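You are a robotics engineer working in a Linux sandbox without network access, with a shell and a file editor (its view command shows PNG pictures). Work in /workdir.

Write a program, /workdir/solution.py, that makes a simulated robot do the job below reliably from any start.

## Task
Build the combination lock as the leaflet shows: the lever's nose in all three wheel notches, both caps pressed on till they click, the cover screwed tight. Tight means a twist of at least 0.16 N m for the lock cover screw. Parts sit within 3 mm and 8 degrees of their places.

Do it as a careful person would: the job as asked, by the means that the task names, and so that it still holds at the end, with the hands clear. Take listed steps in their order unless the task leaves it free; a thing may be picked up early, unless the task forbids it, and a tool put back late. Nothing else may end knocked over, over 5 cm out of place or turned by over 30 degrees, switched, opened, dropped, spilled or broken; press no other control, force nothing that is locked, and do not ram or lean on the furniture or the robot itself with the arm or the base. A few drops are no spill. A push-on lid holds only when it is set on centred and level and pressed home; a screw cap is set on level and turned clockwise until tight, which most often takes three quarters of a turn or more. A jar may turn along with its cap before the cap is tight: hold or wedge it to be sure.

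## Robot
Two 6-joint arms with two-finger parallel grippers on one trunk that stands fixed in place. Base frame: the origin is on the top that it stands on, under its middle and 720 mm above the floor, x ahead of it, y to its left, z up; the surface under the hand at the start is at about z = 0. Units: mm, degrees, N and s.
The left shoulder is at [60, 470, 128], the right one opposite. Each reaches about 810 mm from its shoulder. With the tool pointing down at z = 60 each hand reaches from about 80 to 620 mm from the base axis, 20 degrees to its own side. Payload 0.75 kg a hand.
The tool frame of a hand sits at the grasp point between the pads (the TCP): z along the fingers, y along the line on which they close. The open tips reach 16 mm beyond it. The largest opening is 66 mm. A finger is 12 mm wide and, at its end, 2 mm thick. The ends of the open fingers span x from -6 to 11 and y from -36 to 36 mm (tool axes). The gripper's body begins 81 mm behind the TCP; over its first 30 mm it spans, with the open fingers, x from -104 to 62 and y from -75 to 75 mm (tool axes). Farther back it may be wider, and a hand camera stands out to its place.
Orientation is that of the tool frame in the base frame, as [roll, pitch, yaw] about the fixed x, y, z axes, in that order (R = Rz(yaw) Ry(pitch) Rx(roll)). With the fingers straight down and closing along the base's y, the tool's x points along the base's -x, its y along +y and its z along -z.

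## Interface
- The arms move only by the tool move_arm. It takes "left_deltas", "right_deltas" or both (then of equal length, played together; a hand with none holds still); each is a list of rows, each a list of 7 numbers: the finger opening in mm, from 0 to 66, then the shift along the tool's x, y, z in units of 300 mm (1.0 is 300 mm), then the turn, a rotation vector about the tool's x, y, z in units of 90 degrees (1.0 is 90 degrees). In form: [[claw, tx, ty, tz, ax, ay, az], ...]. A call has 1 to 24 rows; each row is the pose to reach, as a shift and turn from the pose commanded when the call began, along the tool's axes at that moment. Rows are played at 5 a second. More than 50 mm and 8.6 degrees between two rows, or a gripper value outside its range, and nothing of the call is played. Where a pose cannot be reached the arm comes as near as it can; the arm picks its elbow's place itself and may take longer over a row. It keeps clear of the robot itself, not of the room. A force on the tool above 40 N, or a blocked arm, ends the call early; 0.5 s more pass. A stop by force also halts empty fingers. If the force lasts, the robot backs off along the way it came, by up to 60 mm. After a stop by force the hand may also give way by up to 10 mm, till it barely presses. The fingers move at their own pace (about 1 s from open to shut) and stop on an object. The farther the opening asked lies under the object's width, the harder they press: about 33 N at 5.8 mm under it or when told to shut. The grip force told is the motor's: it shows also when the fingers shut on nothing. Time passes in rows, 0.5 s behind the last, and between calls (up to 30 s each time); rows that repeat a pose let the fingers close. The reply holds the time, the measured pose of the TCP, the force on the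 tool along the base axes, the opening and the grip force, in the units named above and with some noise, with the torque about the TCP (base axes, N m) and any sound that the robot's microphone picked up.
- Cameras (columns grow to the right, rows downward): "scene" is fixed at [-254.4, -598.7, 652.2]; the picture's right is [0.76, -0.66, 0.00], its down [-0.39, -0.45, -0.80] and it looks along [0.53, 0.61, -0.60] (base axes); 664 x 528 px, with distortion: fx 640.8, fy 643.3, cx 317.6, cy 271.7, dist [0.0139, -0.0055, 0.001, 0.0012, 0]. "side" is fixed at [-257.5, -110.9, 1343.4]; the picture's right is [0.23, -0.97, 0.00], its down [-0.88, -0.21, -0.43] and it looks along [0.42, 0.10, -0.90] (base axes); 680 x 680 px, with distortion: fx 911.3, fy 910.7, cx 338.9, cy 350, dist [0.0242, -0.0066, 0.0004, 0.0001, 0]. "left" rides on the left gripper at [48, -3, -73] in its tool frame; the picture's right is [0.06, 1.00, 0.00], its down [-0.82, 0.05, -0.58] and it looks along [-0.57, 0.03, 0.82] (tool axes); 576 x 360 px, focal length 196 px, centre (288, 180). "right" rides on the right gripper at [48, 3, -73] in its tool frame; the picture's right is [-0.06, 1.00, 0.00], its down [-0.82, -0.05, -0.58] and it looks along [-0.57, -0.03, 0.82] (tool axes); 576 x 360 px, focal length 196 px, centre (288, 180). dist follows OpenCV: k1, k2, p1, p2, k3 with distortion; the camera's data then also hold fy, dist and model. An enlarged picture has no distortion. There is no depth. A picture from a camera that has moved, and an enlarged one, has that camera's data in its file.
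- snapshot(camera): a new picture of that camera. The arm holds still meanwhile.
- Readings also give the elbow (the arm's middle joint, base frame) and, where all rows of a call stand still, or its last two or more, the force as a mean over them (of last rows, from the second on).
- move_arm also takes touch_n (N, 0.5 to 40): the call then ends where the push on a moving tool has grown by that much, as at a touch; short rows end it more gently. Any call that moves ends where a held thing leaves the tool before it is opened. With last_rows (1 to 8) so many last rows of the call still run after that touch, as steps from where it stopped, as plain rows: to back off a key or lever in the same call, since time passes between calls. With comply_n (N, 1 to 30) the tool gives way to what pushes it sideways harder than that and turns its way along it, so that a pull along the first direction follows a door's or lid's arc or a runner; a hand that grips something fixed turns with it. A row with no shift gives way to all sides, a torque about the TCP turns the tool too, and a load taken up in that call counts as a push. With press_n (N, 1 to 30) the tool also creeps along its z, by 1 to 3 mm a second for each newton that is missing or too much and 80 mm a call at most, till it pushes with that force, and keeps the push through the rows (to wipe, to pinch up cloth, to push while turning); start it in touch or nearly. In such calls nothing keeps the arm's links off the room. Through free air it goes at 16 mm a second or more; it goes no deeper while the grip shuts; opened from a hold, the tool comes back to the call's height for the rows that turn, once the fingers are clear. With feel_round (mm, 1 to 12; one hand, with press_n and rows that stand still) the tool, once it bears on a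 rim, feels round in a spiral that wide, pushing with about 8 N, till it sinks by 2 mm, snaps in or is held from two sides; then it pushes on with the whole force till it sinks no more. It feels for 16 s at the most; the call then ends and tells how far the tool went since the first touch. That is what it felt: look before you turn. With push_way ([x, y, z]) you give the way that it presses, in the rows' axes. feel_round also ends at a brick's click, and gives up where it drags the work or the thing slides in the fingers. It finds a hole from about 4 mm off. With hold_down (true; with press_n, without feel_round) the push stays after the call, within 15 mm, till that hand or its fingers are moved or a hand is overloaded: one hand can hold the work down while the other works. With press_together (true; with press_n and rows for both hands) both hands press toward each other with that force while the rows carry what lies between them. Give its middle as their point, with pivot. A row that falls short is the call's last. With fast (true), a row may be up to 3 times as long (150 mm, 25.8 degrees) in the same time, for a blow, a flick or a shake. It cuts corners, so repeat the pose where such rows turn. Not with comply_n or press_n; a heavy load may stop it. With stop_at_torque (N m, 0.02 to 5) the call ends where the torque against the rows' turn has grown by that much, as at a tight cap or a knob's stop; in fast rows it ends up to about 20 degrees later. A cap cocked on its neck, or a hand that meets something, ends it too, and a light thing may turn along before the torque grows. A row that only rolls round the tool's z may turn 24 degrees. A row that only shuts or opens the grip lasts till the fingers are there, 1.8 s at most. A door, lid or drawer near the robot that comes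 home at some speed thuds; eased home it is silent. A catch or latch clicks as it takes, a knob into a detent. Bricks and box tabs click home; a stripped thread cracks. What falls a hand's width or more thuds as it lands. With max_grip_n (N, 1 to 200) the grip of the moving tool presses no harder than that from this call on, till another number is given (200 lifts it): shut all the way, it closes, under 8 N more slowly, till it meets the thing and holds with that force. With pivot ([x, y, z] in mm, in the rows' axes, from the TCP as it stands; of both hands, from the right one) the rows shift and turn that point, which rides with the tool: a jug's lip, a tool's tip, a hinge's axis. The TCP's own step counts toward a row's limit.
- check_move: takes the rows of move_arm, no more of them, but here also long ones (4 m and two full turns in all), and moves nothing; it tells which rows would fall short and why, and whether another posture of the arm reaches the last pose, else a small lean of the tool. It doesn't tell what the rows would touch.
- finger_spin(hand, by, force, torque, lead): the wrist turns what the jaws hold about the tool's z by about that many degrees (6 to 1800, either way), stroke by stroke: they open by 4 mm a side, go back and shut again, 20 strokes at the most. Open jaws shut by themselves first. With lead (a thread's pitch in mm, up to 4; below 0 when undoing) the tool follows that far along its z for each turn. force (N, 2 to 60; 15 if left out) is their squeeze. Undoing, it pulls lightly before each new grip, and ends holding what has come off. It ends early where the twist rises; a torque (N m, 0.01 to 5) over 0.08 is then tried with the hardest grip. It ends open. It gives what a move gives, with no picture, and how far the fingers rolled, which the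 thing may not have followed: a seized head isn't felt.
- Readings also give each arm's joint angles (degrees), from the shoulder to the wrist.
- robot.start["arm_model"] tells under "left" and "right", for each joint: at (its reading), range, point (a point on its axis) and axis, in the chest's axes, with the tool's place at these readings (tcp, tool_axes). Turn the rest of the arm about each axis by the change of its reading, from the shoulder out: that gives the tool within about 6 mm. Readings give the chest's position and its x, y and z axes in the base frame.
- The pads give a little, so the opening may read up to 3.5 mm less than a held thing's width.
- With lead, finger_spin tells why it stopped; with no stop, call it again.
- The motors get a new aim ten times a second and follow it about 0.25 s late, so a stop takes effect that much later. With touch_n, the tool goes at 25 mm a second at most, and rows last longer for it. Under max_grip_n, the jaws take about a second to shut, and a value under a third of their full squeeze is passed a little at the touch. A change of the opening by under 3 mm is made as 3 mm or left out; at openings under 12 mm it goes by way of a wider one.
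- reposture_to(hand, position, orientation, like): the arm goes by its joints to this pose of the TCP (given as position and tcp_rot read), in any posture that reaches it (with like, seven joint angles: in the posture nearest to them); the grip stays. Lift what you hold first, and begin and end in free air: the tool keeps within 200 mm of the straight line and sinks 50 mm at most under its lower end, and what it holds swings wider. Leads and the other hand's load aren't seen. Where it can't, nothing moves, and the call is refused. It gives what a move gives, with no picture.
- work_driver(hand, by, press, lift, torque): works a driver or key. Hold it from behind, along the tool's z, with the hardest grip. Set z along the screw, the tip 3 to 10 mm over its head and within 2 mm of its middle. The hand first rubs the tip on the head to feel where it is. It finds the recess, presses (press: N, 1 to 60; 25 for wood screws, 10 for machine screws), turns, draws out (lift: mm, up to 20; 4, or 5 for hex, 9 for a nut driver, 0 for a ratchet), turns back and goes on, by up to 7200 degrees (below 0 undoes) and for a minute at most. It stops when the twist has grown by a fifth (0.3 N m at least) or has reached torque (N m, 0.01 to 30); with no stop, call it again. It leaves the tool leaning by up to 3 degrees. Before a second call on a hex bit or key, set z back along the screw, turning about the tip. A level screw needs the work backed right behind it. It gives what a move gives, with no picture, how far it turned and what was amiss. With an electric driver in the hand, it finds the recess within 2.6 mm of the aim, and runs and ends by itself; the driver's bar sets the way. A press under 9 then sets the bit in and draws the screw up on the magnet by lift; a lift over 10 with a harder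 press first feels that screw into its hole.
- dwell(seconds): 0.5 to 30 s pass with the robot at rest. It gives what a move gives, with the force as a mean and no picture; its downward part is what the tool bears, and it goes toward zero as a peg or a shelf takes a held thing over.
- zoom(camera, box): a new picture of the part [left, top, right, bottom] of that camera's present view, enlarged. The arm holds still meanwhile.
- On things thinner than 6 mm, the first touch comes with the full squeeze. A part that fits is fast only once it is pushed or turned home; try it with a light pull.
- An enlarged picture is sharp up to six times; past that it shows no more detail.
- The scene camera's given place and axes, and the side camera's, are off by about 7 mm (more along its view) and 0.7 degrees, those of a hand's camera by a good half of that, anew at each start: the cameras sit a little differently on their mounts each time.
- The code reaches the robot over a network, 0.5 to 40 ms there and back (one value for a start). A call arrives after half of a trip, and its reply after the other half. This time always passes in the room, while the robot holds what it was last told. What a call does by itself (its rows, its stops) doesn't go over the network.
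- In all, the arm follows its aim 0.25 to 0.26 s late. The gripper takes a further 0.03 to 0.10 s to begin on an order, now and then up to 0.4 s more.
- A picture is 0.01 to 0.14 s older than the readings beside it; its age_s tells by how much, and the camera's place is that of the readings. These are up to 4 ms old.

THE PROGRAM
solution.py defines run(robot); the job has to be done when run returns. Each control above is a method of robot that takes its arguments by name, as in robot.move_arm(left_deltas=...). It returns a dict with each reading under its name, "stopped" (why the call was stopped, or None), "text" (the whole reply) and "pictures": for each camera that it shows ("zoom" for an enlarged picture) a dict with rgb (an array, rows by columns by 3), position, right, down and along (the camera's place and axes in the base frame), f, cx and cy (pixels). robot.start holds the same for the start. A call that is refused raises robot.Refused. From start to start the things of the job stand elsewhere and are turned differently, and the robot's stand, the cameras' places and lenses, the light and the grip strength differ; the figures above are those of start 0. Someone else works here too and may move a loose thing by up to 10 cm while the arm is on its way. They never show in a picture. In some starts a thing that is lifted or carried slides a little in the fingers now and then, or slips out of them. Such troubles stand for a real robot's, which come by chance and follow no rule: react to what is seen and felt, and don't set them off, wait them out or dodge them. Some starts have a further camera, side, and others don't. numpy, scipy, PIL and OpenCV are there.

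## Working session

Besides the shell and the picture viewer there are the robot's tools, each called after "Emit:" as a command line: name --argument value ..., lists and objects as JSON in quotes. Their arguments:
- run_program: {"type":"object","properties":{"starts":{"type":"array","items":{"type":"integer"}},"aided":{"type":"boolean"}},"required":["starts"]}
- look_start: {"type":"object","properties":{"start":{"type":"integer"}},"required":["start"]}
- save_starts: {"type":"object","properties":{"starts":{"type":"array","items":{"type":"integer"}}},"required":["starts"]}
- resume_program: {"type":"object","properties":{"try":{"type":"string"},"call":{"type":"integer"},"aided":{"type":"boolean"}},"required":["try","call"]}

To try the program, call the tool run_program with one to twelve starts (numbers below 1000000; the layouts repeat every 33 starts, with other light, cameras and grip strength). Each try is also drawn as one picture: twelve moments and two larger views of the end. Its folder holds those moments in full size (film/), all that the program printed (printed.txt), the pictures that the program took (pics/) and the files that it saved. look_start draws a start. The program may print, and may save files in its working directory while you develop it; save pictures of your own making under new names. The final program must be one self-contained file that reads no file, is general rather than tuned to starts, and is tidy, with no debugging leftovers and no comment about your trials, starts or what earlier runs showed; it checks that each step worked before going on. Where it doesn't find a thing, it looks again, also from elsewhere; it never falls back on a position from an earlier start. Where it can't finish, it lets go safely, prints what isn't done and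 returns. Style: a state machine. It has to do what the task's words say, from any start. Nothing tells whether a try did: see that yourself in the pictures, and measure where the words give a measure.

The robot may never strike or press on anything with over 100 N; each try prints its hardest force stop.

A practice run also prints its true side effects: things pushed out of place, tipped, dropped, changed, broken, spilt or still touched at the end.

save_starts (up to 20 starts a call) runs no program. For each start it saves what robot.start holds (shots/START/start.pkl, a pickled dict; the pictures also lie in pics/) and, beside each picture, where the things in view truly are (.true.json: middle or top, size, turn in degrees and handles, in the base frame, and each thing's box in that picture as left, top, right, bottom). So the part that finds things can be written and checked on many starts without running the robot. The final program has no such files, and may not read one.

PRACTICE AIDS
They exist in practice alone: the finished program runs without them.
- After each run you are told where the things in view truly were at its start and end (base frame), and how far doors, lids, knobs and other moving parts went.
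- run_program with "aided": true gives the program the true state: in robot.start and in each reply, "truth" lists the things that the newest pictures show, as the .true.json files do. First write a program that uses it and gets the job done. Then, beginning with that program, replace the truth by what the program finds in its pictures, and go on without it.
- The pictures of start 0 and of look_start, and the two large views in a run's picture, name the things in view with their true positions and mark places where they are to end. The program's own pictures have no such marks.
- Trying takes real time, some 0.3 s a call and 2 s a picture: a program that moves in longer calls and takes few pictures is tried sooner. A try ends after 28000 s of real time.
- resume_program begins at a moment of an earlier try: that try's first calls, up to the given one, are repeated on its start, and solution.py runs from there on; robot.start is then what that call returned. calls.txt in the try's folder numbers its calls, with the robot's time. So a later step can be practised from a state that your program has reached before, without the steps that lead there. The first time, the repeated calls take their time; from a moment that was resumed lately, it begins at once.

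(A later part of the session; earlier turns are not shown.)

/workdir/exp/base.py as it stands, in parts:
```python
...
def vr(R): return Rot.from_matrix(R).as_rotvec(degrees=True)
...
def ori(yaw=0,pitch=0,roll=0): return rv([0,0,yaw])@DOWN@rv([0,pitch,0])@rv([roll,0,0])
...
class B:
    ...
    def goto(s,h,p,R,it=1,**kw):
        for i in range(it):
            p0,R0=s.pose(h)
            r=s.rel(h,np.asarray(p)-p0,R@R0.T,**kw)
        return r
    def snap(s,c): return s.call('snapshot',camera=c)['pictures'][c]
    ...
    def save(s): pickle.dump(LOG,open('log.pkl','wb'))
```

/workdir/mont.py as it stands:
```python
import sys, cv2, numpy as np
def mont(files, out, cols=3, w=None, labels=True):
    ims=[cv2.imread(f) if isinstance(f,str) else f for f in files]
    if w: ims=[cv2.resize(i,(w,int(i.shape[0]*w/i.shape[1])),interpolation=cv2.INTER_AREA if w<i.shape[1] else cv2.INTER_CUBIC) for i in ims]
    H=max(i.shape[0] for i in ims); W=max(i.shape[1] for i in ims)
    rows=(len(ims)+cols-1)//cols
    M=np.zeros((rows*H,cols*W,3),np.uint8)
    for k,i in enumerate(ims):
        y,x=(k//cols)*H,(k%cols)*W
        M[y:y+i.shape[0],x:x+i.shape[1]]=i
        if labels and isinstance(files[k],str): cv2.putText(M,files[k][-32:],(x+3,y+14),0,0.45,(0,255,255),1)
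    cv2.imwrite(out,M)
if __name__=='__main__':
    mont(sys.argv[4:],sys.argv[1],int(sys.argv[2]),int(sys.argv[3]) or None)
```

```bash
cd /workdir; d=$(ls -d runs/* | tail -1); cat $d/printed.txt; ls $d $d/pics
```

```text
conv 3.7 [-0.4  2.8  1.2] [ 0.7  0.1 -0.3] [-4.4, 6.9, -1.9]
conv 4.5 [ 1.7 -1.7  1.1] [-0.5 -0.5  0.3] [-1.7, 3.3, -0.4]
conv 5.2 [ 1.2 -1.9  1. ] [-0.5 -0.4  0.3] [0.7, 0.1, 2.6]
conv 5.9 [ 0.4 -0.4  0.6] [-0.1 -0.1  0.3] [0.4, 0.0, 2.9]
conv 6.7 [ 0.3 -0.4  0.4] [ 0.  -0.1  0.3] [0.9, -0.1, 3.0]
axis 0 1
[[ 0.2  0.1  0.   0.4  0.7  1.1  2.4  3.4  4.7  6.4]
 [-0.3 -0.4 -0.5 -0.2  0.4  0.6  1.1  1.2  1.6  2.1]
 [ 0.2 -0.8 -2.1 -3.1 -3.  -3.  -4.2 -4.3 -4.3 -4.3]]
[-4.4, 7.8, -1.6] 14.2
axis 0 -1
[[ 6.7  6.7  6.7  6.7  6.6  5.6  5.5  3.9  3.2  1.7]
 [ 1.6  1.6  1.6  1.6  1.7  0.9  1.   0.7  1.5  0.7]
 [-4.3 -4.3 -4.3 -4.4 -4.4 -4.5 -4.6 -5.2 -7.  -6.8]]
[3.8, -5.3, -0.4] 21.6
axis 0 1
[[ 1.6  1.6  1.4  1.5  1.7  2.3  3.4  3.5  4.7  7. ]
 [ 0.8  0.8  1.   1.   1.1  1.7  1.7  1.5  1.8  1. ]
 [-6.8 -6.8 -6.8 -6.7 -6.7 -6.5 -6.2 -5.3 -5.  -4.2]]
[-5.8, 7.6, -1.7] 29.0
axis 1 1
[[ 7.4  8.6  8.6  8.7  8.5  8.1  8.   8.   8.2  8.2]
 [ 1.1  1.3  1.4  2.3  3.4  4.5  5.5  6.   7.7  7.8]
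 [-4.2 -4.2 -4.3 -6.  -6.9 -8.3 -9.  -9.5 -9.5 -9.5]]
[5.1, -9.3, 0.7] 36.4
axis 1 -1
[[ 8.2  8.2  8.2  8.1  8.5  8.7  9.3  9.4  9.4  9.8]
 [ 7.9  8.   8.   8.4  8.1  7.   6.1  6.   4.5  3.7]
 [-9.5 -9.5 -9.4 -9.3 -8.9 -6.9 -5.4 -5.3 -4.5 -4.7]]
[-3.7, 7.6, -1.8] 43.8
axis 1 1
[[ 9.8  9.8  9.9  9.9  9.4  9.3  8.8  8.8  8.1  8.2]
 [ 3.6  3.6  3.3  3.2  4.3  4.6  5.3  5.5  6.7  8.4]
 [-4.6 -4.6 -4.7 -4.9 -6.7 -6.9 -8.3 -8.4 -9.8 -9.9]]
[4.8, -9.3, -1.0] 51.2
axis 2 1
[[ 8.2  8.1  7.6  7.4  7.   6.8  6.6  6.3  6.6  6.4]
 [ 8.6  9.2  9.8 10.2 10.7 11.4 11.8 12.3 11.9 12.2]
 [-9.9 -9.2 -7.9 -7.8 -7.2 -6.6 -6.4 -5.4 -4.1 -3.6]]
[-0.3, -0.1, -5.1] 58.7
axis 2 -1
[[ 6.6  7.   7.5  7.8  7.8  7.8  8.4  8.6  8.5  8.5]
 [12.  11.5 10.5 10.  10.1  9.8  9.   8.6  8.8  9.3]
 [-3.2 -3.  -2.8 -2.7 -2.7 -2.9 -3.2 -3.2 -3.6 -4.8]]
[1.9, -3.9, 0.9] 66.1
axis 2 1
[[ 8.5  8.3  7.8  7.4  7.1  7.1  7.1  6.9  6.8  6.8]
 [ 9.3  9.6 10.4 11.  11.6 11.8 11.5 11.8 12.3 12.3]
 [-4.8 -4.8 -4.6 -4.5 -3.9 -3.5 -3.3 -3.  -2.5 -2.2]]
[-1.0, 0.8, -5.0] 73.5
[ 7.2 11.9 -1.1]
t: 77.0
left_position: [277.2, 101.9, 118.9]
left_tcp_rot: [178.6, -1.0, 179.5]
left_wrist_force: [-0.2, 0.3, -2.9]
left_mean force: [-0.7, 0.56, -3.56]
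left_torque: [-0.09, 0.0, 0.03]
left_grip_width: 66.0
left_grip_force: 0.1
left_joint angles: [59.4, 16.9, 0.0, 88.5, 0.2, 76.4, 58.7]
left_elbow: [133.1, 346.1, 398.0]
right_position: [328.1, -331.9, 250.6]
right_tcp_rot: [179.3, 0.1, 179.8]
right_wrist_force: [0.5, 0.0, 1.2]
right_mean force: [0.97, 0.66, 0.34]
right_torque: [-0.01, -0.02, 0.01]
right_grip_width: 66.0
right_grip_force: 0.1
right_joint angles: [26.9, -11.0, 0.0, 97.9, 0.6, 92.8, 27.0]
right_elbow: [61.0, -470.2, 434.0]
chest position: [-0.1, 0.0, 128.1]
chest axes: [[1.0, 0.0, 0.0], [0.0, 1.0, 0.0], [0.0, 0.0, 1.0]]
t: 81.6
left_position: [277.7, 101.3, 120.6]
left_tcp_rot: [178.7, -0.9, 179.4]
left_wrist_force: [1.0, -2.1, -1.3]
left_mean force: [0.54, -2.01, -1.9]
left_torque: [0.1, -0.05, 0.09]
left_grip_width: 0.0
left_grip_force: 25.8
left_joint angles: [59.4, 16.8, 0.0, 88.2, 0.2, 76.6, 58.7]
left_elbow: [133.1, 346.1, 398.0]
right_position: [328.1, -331.9, 250.7]
right_tcp_rot: [179.3, 0.1, 179.8]
right_wrist_force: [0.9, 0.8, 0.2]
right_mean force: [0.92, 0.6, 0.33]
right_torque: [-0.04, 0.04, -0.03]
right_grip_width: 66.0
right_grip_force: 0.0
right_joint angles: [26.9, -11.1, 0.0, 97.9, 0.6, 92.8, 27.0]
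right_elbow: [61.0, -470.2, 434.0]
left joints allow a turn about the tool's z of: [230.0, -110.0]
chest position: [-0.1, 0.0, 128.1]
chest axes: [[1.0, 0.0, 0.0], [0.0, 1.0, 0.0], [0.0, 0.0, 1.0]]
runs/004_start0:
calls.txt
film
film.png
log.pkl
pics
printed.txt
solution.py

runs/004_start0/pics:
000_left.json
000_left.png
000_right.json
000_right.png
000_scene.json
000_scene.png
000_side.json
000_side.png
112_left.json
112_left.png
113_zoom.json
113_zoom.png
116_left.json
116_left.png
117_zoom.json
117_zoom.png
119_left.json
119_left.png
120_zoom.json
120_zoom.png
```

```bash
cd /workdir; d=runs/004_start0/pics; python3 mont.py pics/m1.png 2 0 $d/112_left.png $d/113_zoom.png $d/116_left.png $d/117_zoom.png $d/119_left.png $d/120_zoom.png; cat $d/112_left.json $d/113_zoom.json $d/117_zoom.json; python3 -c "
import cv2; print(cv2.imread('$d/113_zoom.png').shape)"; tail -12 runs/004_start0/calls.txt; ls -la --time-style=full-iso runs/004_start0 runs
```

```text
{"position": [230.6, 97.8, 192.7], "right": [-0.0506, 0.9984, 0.0253], "down": [0.8266, 0.0278, 0.562], "along": [0.5604, 0.0494, -0.8267], "f": 195.6, "cx": 288.0, "cy": 180.0, "age_s": 0.028}{"position": [230.6, 97.8, 192.7], "right": [-0.0506, 0.9984, 0.0253], "down": [0.8266, 0.0278, 0.562], "along": [0.5604, 0.0493, -0.8267], "f": 391.2, "cx": 288.0, "cy": 320.0, "age_s": 0.035}{"position": [230.9, 97.8, 194.1], "right": [-0.0502, 0.9983, 0.027], "down": [0.8256, 0.0262, 0.5636], "along": [0.562, 0.0506, -0.8256], "f": 1173.5, "cx": 288.0, "cy": 480.0, "age_s": 0.024}(360, 576, 3)
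94 72.0 s move_arm
95 72.7 s move_arm
96 73.5 s move_arm
97 77.0 s dwell
98 77.0 s snapshot
99 77.1 s zoom
100 79.6 s move_arm
101 79.7 s snapshot
102 79.7 s zoom
103 81.6 s move_arm
104 81.7 s snapshot
105 81.7 s zoom
runs:
total 16
drwxr-xr-x 4 agent agent 4096 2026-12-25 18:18:56.080600478 +0000 .
drwxr-xr-x 7 agent agent 4096 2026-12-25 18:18:27.412601766 +0000 ..
drwxr-xr-x 4 agent agent 4096 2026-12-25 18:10:42.712622635 +0000 001_start0
drwxr-xr-x 4 agent agent 4096 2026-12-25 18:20:42.916595680 +0000 004_start0

runs/004_start0:
total 1512
drwxr-xr-x 4 agent agent    4096 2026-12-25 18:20:42.916595680 +0000 .
drwxr-xr-x 4 agent agent    4096 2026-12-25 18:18:56.080600478 +0000 ..
-rw-r--r-- 1 agent agent    1967 1970-01-01 00:00:00.000000000 +0000 calls.txt
drwxr-xr-x 2 agent agent    4096 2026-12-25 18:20:42.908595681 +0000 film
-rw-r--r-- 1 agent agent 1319808 1970-01-01 00:00:00.000000000 +0000 film.png
-rw-r--r-- 1 agent agent  192652 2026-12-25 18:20:33.496382075 +0000 log.pkl
drwxr-xr-x 2 agent agent    4096 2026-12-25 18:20:33.485823479 +0000 pics
-rw-r--r-- 1 agent agent    3598 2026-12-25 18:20:33.492596104 +0000 printed.txt
-rw-r--r-- 1 agent agent    3411 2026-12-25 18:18:56.086335207 +0000 solution.py
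```

View /workdir/pics/m1.png

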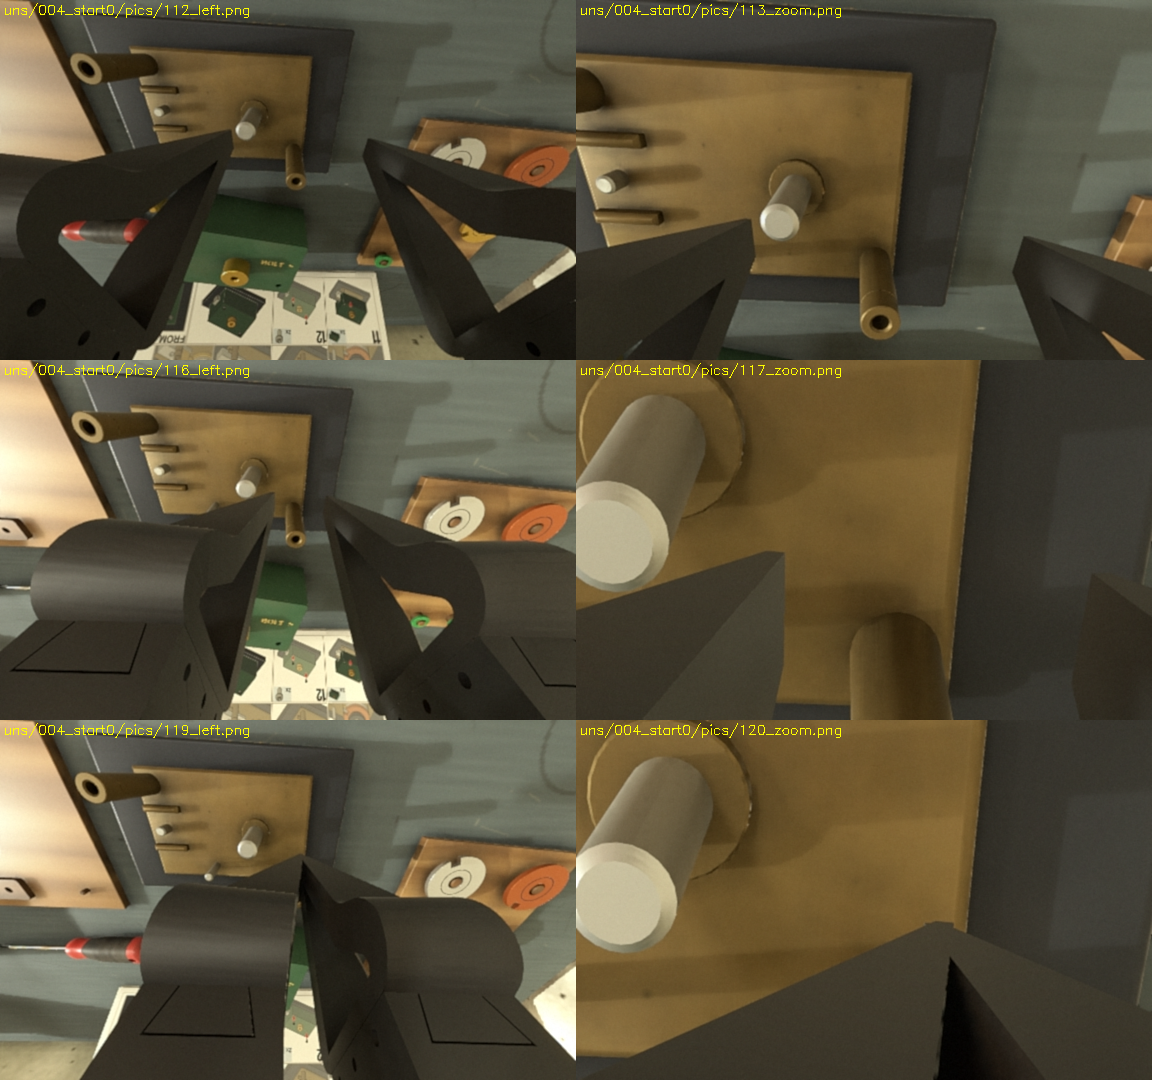

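```bash
cd /workdir
python3 - <<'EOF'
import pickle,numpy as np
L=pickle.load(open('runs/004_start0/log.pkl','rb'))
for n,kw,r in L[:4]: print(n,kw if n!='start' else '',r['pictures'].keys(), r['t'])
print(L[2][2]['text'])
print(L[0][2]['arm_model'])
import json,glob
for i in range(23):
  for f in glob.glob(f'shots/{i}/pics/*.true.json'):
    for t in json.load(open(f))['things']:
        if t['name'] not in ('brass lock wheel','copper lock wheel','drive disc','lever cap','lock bolt','lock cover','lock cover screw','lock lever','post cap','relock plunger','relock spring','steel lock wheel','wheel spacer'): print(i,f,t)
EOF
```

```text
start  dict_keys(['scene', 'right', 'left', 'side']) 0.0
move_arm {'right_deltas': [[66.0, 0.009093791084466564, -0.11942279342453102, -0.01165174936577133, -0.0015331908225066726, -0.0012432877575760592, 0.0007064079751307143], [66.0, 0.01818758216893313, -0.23884558684906204, -0.02330349873154266, -0.0030663816450133452, -0.0024865755151521184, 0.0014128159502614286], [66.0, 0.027281373253399698, -0.35826838027359303, -0.034955248097313985, -0.004599572467520018, -0.0037298632727281776, 0.002119223925392143], [66.0, 0.03637516433786626, -0.4776911736981241, -0.04660699746308532, -0.0061327632900266904, -0.004973151030304237, 0.002825631900522857], [66.0, 0.04546895542233282, -0.5971139671226552, -0.05825874682885665, -0.007665954112533364, -0.006216438787880296, 0.003532039875653571], [66.0, 0.054562746506799396, -0.7165367605471861, -0.06991049619462797, -0.009199144935040036, -0.007459726545456355, 0.004238447850784286], [66.0, 0.06365653759126595, -0.8359595539717172, -0.0815622455603993, -0.010732335757546708, -0.008703014303032414, 0.004944855825915], [66.0, 0.07275032867573251, -0.9553823473962482, -0.09321399492617063, -0.012265526580053381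, -0.009946302060608474, 0.005651263801045714]]} dict_keys([]) 2.2
move_arm {'left_deltas': [[66.0, 0.04460770386200519, -0.10408845358482659, 0.06574185144125076, 0.0017816093532082213, -0.0022190812123657256, -0.00045993998012047624], [66.0, 0.08921540772401038, -0.20817690716965317, 0.13148370288250152, 0.0035632187064164426, -0.004438162424731451, -0.0009198799602409525], [66.0, 0.13382311158601556, -0.31226536075447975, 0.19722555432375227, 0.005344828059624664, -0.006657243637097176, -0.0013798199403614285], [66.0, 0.17843081544802075, -0.41635381433930635, 0.26296740576500305, 0.007126437412832885, -0.008876324849462902, -0.001839759920481905], [66.0, 0.22303851931002594, -0.520442267924133, 0.32870925720625377, 0.008908046766041107, -0.011095406061828628, -0.0022996999006023805]]} dict_keys([]) 3.7
move_arm {'left_deltas': [[66.0, -0.0013891632603671746, -0.009374366546973935, 0.003883344714020453, 0.007780666916052334, -0.0010907325876458624, -0.003340078416789844]]} dict_keys([]) 4.5
t: 3.7
left_position: [269.6, 92.8, 121.2]
left_tcp_rot: [179.3, -0.1, 179.7]
left_wrist_force: [-4.4, 6.9, -1.9]
left_torque: [0.06, 0.08, -0.05]
left_grip_width: 66.0
left_grip_force: 0.1
left_joint angles: [61.1, 16.8, 0.0, 88.1, -0.2, 75.8, 60.8]
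left_elbow: [129.9, 344.1, 398.0]
right_position: [330.2, -329.8, 250.6]
right_tcp_rot: [179.5, -0.2, 179.9]
right_wrist_force: [5.7, 4.2, 3.3]
right_torque: [0.01, -0.09, -0.11]
right_grip_width: 66.0
right_grip_force: 0.1
right_joint angles: [27.0, -10.3, 0.0, 97.1, 0.6, 93.2, 27.2]
right_elbow: [64.2, -468.0, 434.1]
left joints allow a turn about the tool's z of: [230.0, -110.0]
chest position: [-0.1, 0.0, 128.1]
chest axes: [[1.0, 0.0, 0.0], [0.0, 1.0, 0.0], [0.0, 0.0, 1.0]]
{'left': {'at': [38.96, 0.75, 0.0, 90.77, -0.01, 89.63, 38.76], 'range': [[-175.0, 175.0], [-104.0, 70.0], [0.0, 0.0], [2.0, 178.0], [-175.0, 175.0], [-105.0, 126.0], [-175.0, 175.0]], 'point': [[60.0, 470.0, -48.0], [60.0, 470.0, 0.0], [60.0, 470.0, 0.0], [109.4, 430.1, 299.2], [264.8, 304.4, 293.9], [342.5, 241.5, 291.2], [340.9, 242.8, 186.5]], 'axis': [[0.0, 0.0, -1.0], [0.6288, 0.7775, 0.0], [0.0, 0.0, 0.0], [0.6288, 0.7775, 0.0], [-0.7773, 0.6286, 0.0266], [0.6288, 0.7775, 0.0001], [0.0157, -0.0128, 0.9998]], 'slides': [False, False, False, False, False, False, False], 'tcp': [339.5, 244.1, 91.5], 'tool_axes': [[-0.9999, 0.0027, 0.0149], [0.0028, 0.9999, 0.0128], [-0.0149, 0.0128, -0.9998]]}, 'right': {'at': [55.83, 38.57, 0.0, 33.89, 0.12, 108.96, 55.34], 'range': [[-175.0, 175.0], [-104.0, 70.0], [0.0, 0.0], [2.0, 178.0], [-175.0, 175.0], [-105.0, 126.0], [-175.0, 175.0]], 'point': [[60.0, -470.0, -48.0], [60.0, -470.0, 0.0], [60.0, -470.0, 0.0], [191.2, -276.7, 197.5], [298.3, -119.0, 257.8], [351.9, -40.1, 287.9], [350.2, -42.1, 183.2]], 'axis': [[0.0, 0.0, 1.0], [-0.8274, 0.5617, 0.0], [0.0, 0.0, 0.0], [-0.8274, 0.5617, 0.0], [0.5355, 0.7889, 0.3015], [-0.8277, 0.5612, 0.002], [-0.0155, -0.0193, -0.9997]], 'slides': [False, False, False, False, False, False, False], 'tcp': [348.8, -43.9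, 88.2], 'tool_axes': [[-0.9999, -0.0083, 0.0148], [-0.0086, 0.9998, -0.0192], [-0.0147, -0.0193, -0.9997]]}}
```

```bash
cd /workdir; cat > exp/kin.py <<'EOF'
J=[0,1,3,4,5,6]
def skew(a): return np.array([[0,-a[2],a[1]],[a[2],0,-a[0]],[-a[1],a[0],0]])
def axrot(a,deg):
    K=skew(a); t=np.radians(deg); return np.eye(3)+np.sin(t)*K+(1-np.cos(t))*K@K
class Kin:
    def __init__(s,start,h):
        m=start['arm_model'][h]; c=np.array(start['chest position'])
        s.at=np.array(m['at'])[J]; s.pt=np.array(m['point'])[J]+c
        s.ax=np.array(m['axis'])[J]; s.ax/=np.linalg.norm(s.ax,axis=1)[:,None]
        s.tcp=np.array(m['tcp'])+c; u,_,v=np.linalg.svd(np.array(m['tool_axes']).T); s.R0=u@v
        s.lim=np.array(m['range'])[J]
    def fk(s,q,full=False):
        R=np.eye(3); t=np.zeros(3); A=[];P=[]
        for i in range(6):
            A.append(R@s.ax[i]); P.append(R@s.pt[i]+t)
            Q=axrot(s.ax[i],q[i]-s.at[i]); t=t+R@(s.pt[i]-Q@s.pt[i]); R=R@Q
        p=R@s.tcp+t; R=R@s.R0
        if not full: return p,R
        A=np.array(A);P=np.array(P)
        return p,R,np.vstack([np.radians(np.cross(A,p-P)).T,A.T]),A,P
    def ik(s,p,R,q):
        q=np.array(q,float)
        for i in range(40):
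            p0,R0,Jm,_,_=s.fk(q,True); e=np.r_[p-p0,vr(R@R0.T)]
            d=np.linalg.solve(Jm.T@Jm+1e-4*np.eye(6),Jm.T@e); q+=d*min(1,15/max(abs(d).max(),1e-9))
            if abs(d).max()<1e-4: break
        return q,np.abs(e).max()
EOF
cat > exp/e2.py <<'EOF'
def run(robot):
    b=B(robot); rng=np.random.default_rng(1)
    b.goto('right',[300,-400,250],ori())
    for h,sg in(('left',1),('right',-1)):
        K=Kin(robot.start,h); yaw=0
        for i in range(45):
            while True:
                if h=='left': p=np.array([rng.uniform(150,400),rng.uniform(-20,350),rng.uniform(115,230)])
                else: p=np.array([rng.uniform(150,380),rng.uniform(-330,30),rng.uniform(130,230)])
                y2=yaw+rng.uniform(-70,70); tl=(i%3==2)
                R=ori(y2,rng.uniform(-35,35)*tl,rng.uniform(-15,15)*tl)
                q,e=K.ik(p,R,np.array(b.r[h+'_joint angles'])[J])
                if e<0.1 and (q>K.lim[:,0]+15).all() and (q<K.lim[:,1]-10).all() and q[2]>25 and abs(y2)<130 and np.hypot(p[0],p[1])>190: break
            yaw=y2
            b.goto(h,p,R,hold=1)
            b.snap(h)
        b.goto(h,[300,sg*400,250],ori())
    b.save()
EOF
cat exp/base.py exp/kin.py exp/e2.py > solution.py
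```

```text
(no output)
```

Emit:
run_program --starts '[0,2,4]'

```text
start 0: the program ran to its end; ended at 200 s after 183 calls; force stops 0; side effects: none; picture: runs/005_start0/film.png
truly, at the start (base frame, mm): brass lock wheel middle [409.0, 357.0, 21.0], turned -58.0 degrees; wheel spacer middle [490.0, 366.0, 20.0], turned -93.0 degrees; steel lock wheel middle [320.0, 271.0, 21.0], turned -153.0 degrees; wheel spacer middle [487.0, 308.0, 20.0], turned -93.0 degrees; copper lock wheel middle [324.0, 361.0, 21.0], turned -23.0 degrees; wheel spacer middle [484.0, 250.0, 20.0], turned -93.0 degrees; drive disc middle [405.0, 267.0, 21.0], turned -93.0 degrees; lock bolt middle [150.0, -320.0, 18.0], turned -67.0 degrees; lock lever middle [143.0, 115.0, 12.0], turned -61.0 degrees; relock spring middle [377.0, -324.0, 8.0], turned -1.0 degrees; relock plunger middle [394.0, -52.0, 11.0], turned 170.0 degrees; lock cover middle [437.0, 51.0, 39.0], turned 79.0 degrees; post cap middle [161.0, 56.0, 6.0], turned 44.0 degrees; lever cap middle [167.0, -217.0, 6.0], turned -114.0 degrees; lock cover screw middle [192.0, -88.0, 4.0], turned 26.0 degrees; lock cover screw middle [98.0, -219.0, 4.0], turned -57.0 degrees
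truly, at the end (base frame, mm): brass lock wheel middle [409.0, 357.0, 21.0], turned -58.0 degrees; wheel spacer middle [490.0, 366.0, 20.0], turned -93.0 degrees; steel lock wheel middle [320.0, 271.0, 21.0], turned -153.0 degrees; wheel spacer middle [487.0, 308.0, 20.0], turned -93.0 degrees; copper lock wheel middle [324.0, 361.0, 21.0], turned -23.0 degrees; wheel spacer middle [484.0, 250.0, 20.0], turned -93.0 degrees; drive disc middle [405.0, 267.0, 21.0], turned -93.0 degrees; lock bolt middle [150.0, -320.0, 18.0], turned -67.0 degrees; lock lever middle [143.0, 115.0, 12.0], turned -61.0 degrees; relock spring middle [377.0, -324.0, 8.0], turned -1.0 degrees; relock plunger middle [394.0, -52.0, 11.0], turned 170.0 degrees; lock cover middle [437.0, 51.0, 39.0], turned 79.0 degrees; post cap middle [161.0, 56.0, 6.0], turned 44.0 degrees; lever cap middle [167.0, -217.0, 6.0], turned -114.0 degrees; lock cover screw middle [192.0, -88.0, 4.0], turned 26.0 degrees; lock cover screw middle [98.0, -219.0, 4.0], turned -57.0 degrees
STOP stopped in row 6 (left hand): the arm was blocked (upper arm on something outside); the commanded pose is now the measured one
STOP stopped in row 8 (left hand): the arm was blocked (upper arm on something outside); the commanded pose is now the measured one
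STOP stopped in row 5 (left hand): the arm was blocked (upper arm on something outside); the commanded pose is now the measured one
STOP stopped in row 7 (left hand): the arm was blocked (upper arm on something outside); the commanded pose is now the measured one

start 2: the program ran to its end; ended at 195 s after 183 calls; force stops 0; side effects: none; picture: runs/005_start2/film.png
truly, at the start (base frame, mm): brass lock wheel middle [344.0, 376.0, 21.0], turned -66.0 degrees; wheel spacer middle [425.0, 373.0, 20.0], turned -101.0 degrees; steel lock wheel middle [244.0, 304.0, 21.0], turned -161.0 degrees; wheel spacer middle [414.0, 316.0, 20.0], turned -101.0 degrees; copper lock wheel middle [261.0, 393.0, 21.0], turned -31.0 degrees; wheel spacer middle [403.0, 259.0, 20.0], turned -101.0 degrees; drive disc middle [327.0, 288.0, 21.0], turned -101.0 degrees; lock bolt middle [51.0, -109.0, 18.0], turned 146.0 degrees; lock lever middle [363.0, -314.0, 12.0], turned -73.0 degrees; relock spring middle [301.0, -173.0, 18.0], turned -64.0 degrees; relock plunger middle [73.0, 113.0, 11.0], turned 57.0 degrees; lock cover middle [437.0, 65.0, 39.0], turned -168.0 degrees; post cap middle [339.0, -164.0, 16.0], turned 31.0 degrees; lever cap middle [146.0, -69.0, 6.0], turned -73.0 degrees; lock cover screw middle [405.0, -34.0, 4.0], turned -136.0 degrees; lock cover screw middle [311.0, -81.0, 14.0], turned 4.0 degrees
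truly, at the end (base frame, mm): brass lock wheel middle [344.0, 376.0, 21.0], turned -66.0 degrees; wheel spacer middle [425.0, 373.0, 20.0], turned -101.0 degrees; steel lock wheel middle [244.0, 304.0, 21.0], turned -161.0 degrees; wheel spacer middle [414.0, 316.0, 20.0], turned -101.0 degrees; copper lock wheel middle [261.0, 393.0, 21.0], turned -31.0 degrees; wheel spacer middle [403.0, 259.0, 20.0], turned -101.0 degrees; drive disc middle [327.0, 288.0, 21.0], turned -101.0 degrees; lock bolt middle [51.0, -109.0, 18.0], turned 146.0 degrees; lock lever middle [363.0, -314.0, 12.0], turned -73.0 degrees; relock spring middle [301.0, -173.0, 18.0], turned -64.0 degrees; relock plunger middle [73.0, 113.0, 11.0], turned 57.0 degrees; lock cover middle [437.0, 65.0, 39.0], turned -168.0 degrees; post cap middle [339.0, -164.0, 16.0], turned 31.0 degrees; lever cap middle [146.0, -69.0, 6.0], turned -73.0 degrees; lock cover screw middle [405.0, -34.0, 4.0], turned -136.0 degrees; lock cover screw middle [311.0, -81.0, 14.0], turned 4.0 degrees
STOP stopped in row 6 (left hand): the arm was blocked (upper arm on something outside); the commanded pose is now the measured one
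STOP stopped in row 8 (left hand): the arm was blocked (upper arm on something outside); the commanded pose is now the measured one
STOP stopped in row 5 (left hand): the arm was blocked (upper arm on something outside); the commanded pose is now the measured one
STOP stopped in row 7 (left hand): the arm was blocked (upper arm on something outside); the commanded pose is now the measured one

start 4: the program ran to its end; ended at 199 s after 183 calls; force stops 0; side effects: none; picture: runs/005_start4/film.png
truly, at the start (base frame, mm): brass lock wheel middle [416.0, 324.0, 21.0], turned -56.0 degrees; wheel spacer middle [497.0, 335.0, 20.0], turned -91.0 degrees; steel lock wheel middle [330.0, 235.0, 21.0], turned -151.0 degrees; wheel spacer middle [495.0, 277.0, 20.0], turned -91.0 degrees; copper lock wheel middle [331.0, 325.0, 21.0], turned -21.0 degrees; wheel spacer middle [494.0, 219.0, 20.0], turned -91.0 degrees; drive disc middle [414.0, 234.0, 21.0], turned -91.0 degrees; lock bolt middle [245.0, -197.0, 28.0], turned -77.0 degrees; lock lever middle [166.0, -287.0, 12.0], turned -9.0 degrees; relock spring middle [415.0, -321.0, 8.0], turned 31.0 degrees; relock plunger middle [253.0, -70.0, 21.0], turned -170.0 degrees; lock cover middle [454.0, 56.0, 39.0], turned -100.0 degrees; post cap middle [483.0, -68.0, 6.0], turned -71.0 degrees; lever cap middle [215.0, -283.0, 6.0], turned 60.0 degrees; lock cover screw middle [187.0, 63.0, 4.0], turned 33.0 degrees; lock cover screw middle [199.0, -231.0, 14.0], turned 174.0 degrees
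truly, at the end (base frame, mm): brass lock wheel middle [416.0, 324.0, 21.0], turned -56.0 degrees; wheel spacer middle [497.0, 335.0, 20.0], turned -91.0 degrees; steel lock wheel middle [330.0, 235.0, 21.0], turned -151.0 degrees; wheel spacer middle [495.0, 277.0, 20.0], turned -91.0 degrees; copper lock wheel middle [331.0, 325.0, 21.0], turned -21.0 degrees; wheel spacer middle [494.0, 219.0, 20.0], turned -91.0 degrees; drive disc middle [414.0, 234.0, 21.0], turned -91.0 degrees; lock bolt middle [245.0, -197.0, 28.0], turned -77.0 degrees; lock lever middle [166.0, -287.0, 12.0], turned -9.0 degrees; relock spring middle [415.0, -321.0, 8.0], turned 31.0 degrees; relock plunger middle [253.0, -70.0, 21.0], turned -170.0 degrees; lock cover middle [454.0, 56.0, 39.0], turned -100.0 degrees; post cap middle [483.0, -68.0, 6.0], turned -71.0 degrees; lever cap middle [215.0, -283.0, 6.0], turned 60.0 degrees; lock cover screw middle [187.0, 63.0, 4.0], turned 33.0 degrees; lock cover screw middle [199.0, -231.0, 14.0], turned 174.0 degrees
STOP stopped in row 6 (left hand): the arm was blocked (upper arm on something outside); the commanded pose is now the measured one
STOP stopped in row 7 (left hand): the arm was blocked (upper arm on something outside); the commanded pose is now the measured one
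STOP stopped in row 5 (left hand): the arm was blocked (upper arm on something outside); the commanded pose is now the measured one
STOP stopped in row 6 (left hand): the arm was blocked (upper arm on something outside); the commanded pose is now the measured one
```

```bash
cd /workdir; for d in $(ls -d runs/* | tail -3); do cat $d/printed.txt; ls -la --time-style=full-iso $d | grep -E "solution|log"; done
```

```text
STOP stopped in row 6 (left hand): the arm was blocked (upper arm on something outside); the commanded pose is now the measured one
STOP stopped in row 8 (left hand): the arm was blocked (upper arm on something outside); the commanded pose is now the measured one
STOP stopped in row 5 (left hand): the arm was blocked (upper arm on something outside); the commanded pose is now the measured one
STOP stopped in row 7 (left hand): the arm was blocked (upper arm on something outside); the commanded pose is now the measured one
-rw-r--r-- 1 agent agent  269075 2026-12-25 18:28:52.253301576 +0000 log.pkl
-rw-r--r-- 1 agent agent    4744 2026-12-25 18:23:51.352587218 +0000 solution.py
STOP stopped in row 6 (left hand): the arm was blocked (upper arm on something outside); the commanded pose is now the measured one
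STOP stopped in row 8 (left hand): the arm was blocked (upper arm on something outside); the commanded pose is now the measured one
STOP stopped in row 5 (left hand): the arm was blocked (upper arm on something outside); the commanded pose is now the measured one
STOP stopped in row 7 (left hand): the arm was blocked (upper arm on something outside); the commanded pose is now the measured one
-rw-r--r-- 1 agent agent  269151 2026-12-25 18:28:45.681194496 +0000 log.pkl
-rw-r--r-- 1 agent agent    4744 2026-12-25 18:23:49.996608404 +0000 solution.py
STOP stopped in row 6 (left hand): the arm was blocked (upper arm on something outside); the commanded pose is now the measured one
STOP stopped in row 7 (left hand): the arm was blocked (upper arm on something outside); the commanded pose is now the measured one
STOP stopped in row 5 (left hand): the arm was blocked (upper arm on something outside); the commanded pose is now the measured one
STOP stopped in row 6 (left hand): the arm was blocked (upper arm on something outside); the commanded pose is now the measured one
-rw-r--r-- 1 agent agent  268924 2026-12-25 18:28:49.840573813 +0000 log.pkl
-rw-r--r-- 1 agent agent    4744 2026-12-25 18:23:52.144282861 +0000 solution.py
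```

```bash
cd /workdir; python3 - <<'EOF'
import pickle,numpy as np
for s in (0,2):
  L=pickle.load(open(f'runs/005_start{s}/log.pkl','rb'))
  for i,(n,kw,r) in enumerate(L):
    if n=='move_arm' and 'left_deltas' in kw and (r['stopped'] or r['left_joint angles'][1]<-15): print(s,i,bool(r['stopped']),r['left_position'],r['left_joint angles'],r['left_elbow'],r['left_wrist_force'])
EOF
```

```text
0 2 False [279.0, 329.5, 132.0] [32.7, -15.7, 0.0, 125.4, 0.0, 69.9, 94.9] [39.9, 483.1, 433.0] [4.8, -4.4, 0.6]
0 6 True [241.8, 264.3, 145.2] [63.7, -21.6, 0.0, 131.3, -24.2, 61.0, 65.7] [35.9, 520.0, 429.2] [-0.8, 1.3, -4.1]
0 18 True [214.6, 231.1, 191.3] [51.0, -22.9, 0.0, 121.5, 9.4, 67.5, -15.9] [20.9, 517.9, 427.9] [0.9, 1.1, -3.2]
0 52 True [222.4, 322.8, 189.8] [41.8, -25.1, 0.0, 121.9, 0.5, 84.8, 40.2] [5.1, 518.9, 425.0] [0.3, -1.0, -4.0]
0 66 True [224.5, 311.7, 172.3] [42.3, -24.9, 0.0, 125.1, 1.9, 78.2, 85.2] [7.0, 518.9, 425.1] [-2.2, 2.3, -3.0]
0 92 False [301.3, 395.8, 247.8] [16.4, -20.3, 0.0, 106.9, 0.9, 93.0, 16.4] [14.1, 484.2, 429.9] [4.8, -1.5, 3.3]
2 2 False [278.2, 328.8, 132.1] [32.6, -15.6, 0.0, 125.3, 0.4, 70.1, 94.6] [40.0, 482.8, 433.0] [4.6, -4.1, 1.3]
2 6 True [236.8, 268.5, 146.1] [65.2, -23.2, 0.0, 132.7, -25.6, 61.2, 66.7] [33.0, 528.2, 426.9] [-0.8, 2.4, -2.9]
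2 18 True [210.7, 237.2, 191.6] [50.6, -24.8, 0.0, 123.1, 9.8, 67.2, -15.4] [14.0, 526.0, 425.1] [0.0, 2.6, -3.0]
2 52 True [218.4, 329.0, 195.2] [41.4, -27.0, 0.0, 122.3, 0.3, 85.7, 39.7] [-1.9, 524.9, 421.9] [-0.7, 1.6, -3.0]
2 66 True [220.6, 318.6, 175.5] [42.0, -26.9, 0.0, 126.0, 1.5, 78.9, 85.4] [-1.2, 525.0, 423.1] [0.3, 2.1, -2.6]
2 92 False [302.4, 393.7, 249.4] [16.7, -20.3, 0.0, 106.6, 1.0, 92.9, 16.6] [14.1, 484.2, 430.0] [5.7, -2.2, 2.5]
```

View /workdir/runs/005_start4/film.png

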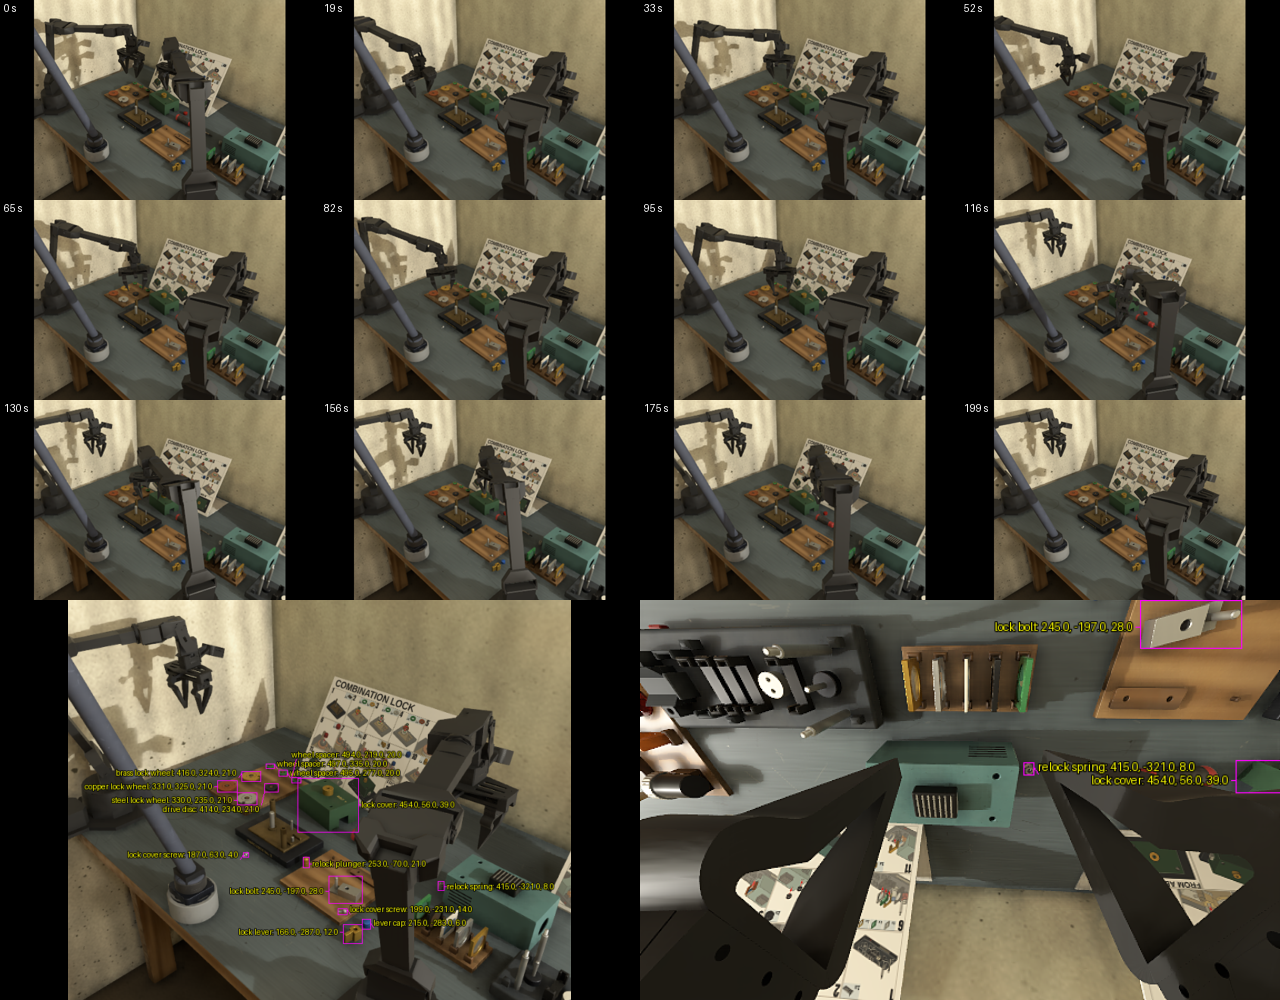

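```bash
cd /workdir
cat > ortho.py <<'EOF'
import pickle,cv2,numpy as np,sys
from mont import mont
def proj(p,X):
    d=X-p['position']; z=d@p['along']; x=d@p['right']/z; y=d@p['down']/z
    if 'dist' in p:
        k1,k2,p1,p2,k3=p['dist']; r2=x*x+y*y; g=1+k1*r2+k2*r2*r2
        x,y=x*g+2*p1*x*y+p2*(r2+2*x*x), y*g+p1*(r2+2*y*y)+2*p2*x*y
    return p['cx']+p['f']*x,p['cy']+p.get('fy',p['f'])*y,z
ims=[]
for i in map(int,sys.argv[2:]):
    s=pickle.load(open(f'shots/{i}/start.pkl','rb')); p=s['pictures']['scene']
    k=2.0
    xs=np.arange(750,-150,-k); ys=np.arange(800,-520,-k)
    X=np.stack([*np.meshgrid(xs,ys,indexing='ij'),np.zeros((len(xs),len(ys)))],-1)
    u,v,z=proj(p,X); im=cv2.remap(p['rgb'][...,::-1],u.astype('f'),v.astype('f'),1)
    im=np.clip(im*(110/np.median(im[im>0])),0,255).astype('uint8')
    f=lambda x,y:(int((800-y)/k),int((750-x)/k))
    for sy in(470,-470): cv2.circle(im,f(60,sy),int(585/k),(0,255,255),1); cv2.circle(im,f(60,sy),3,(0,255,255),1)
    cv2.line(im,f(750,570),f(-150,570),(0,0,255),1); cv2.circle(im,f(0,0),3,(0,0,255),1)
    cv2.putText(im,str(i),(5,20),0,.7,(0,255,255),2); ims.append(im)
mont(ims,sys.argv[1],3)
EOF
python3 ortho.py pics/m1.png 0 1 3 4 5 6 7 8 9 10 11 12; python3 ortho.py pics/m2.png 13 14 15 16 17 18 19 20 21 22 2
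```

```text
(no output)
```

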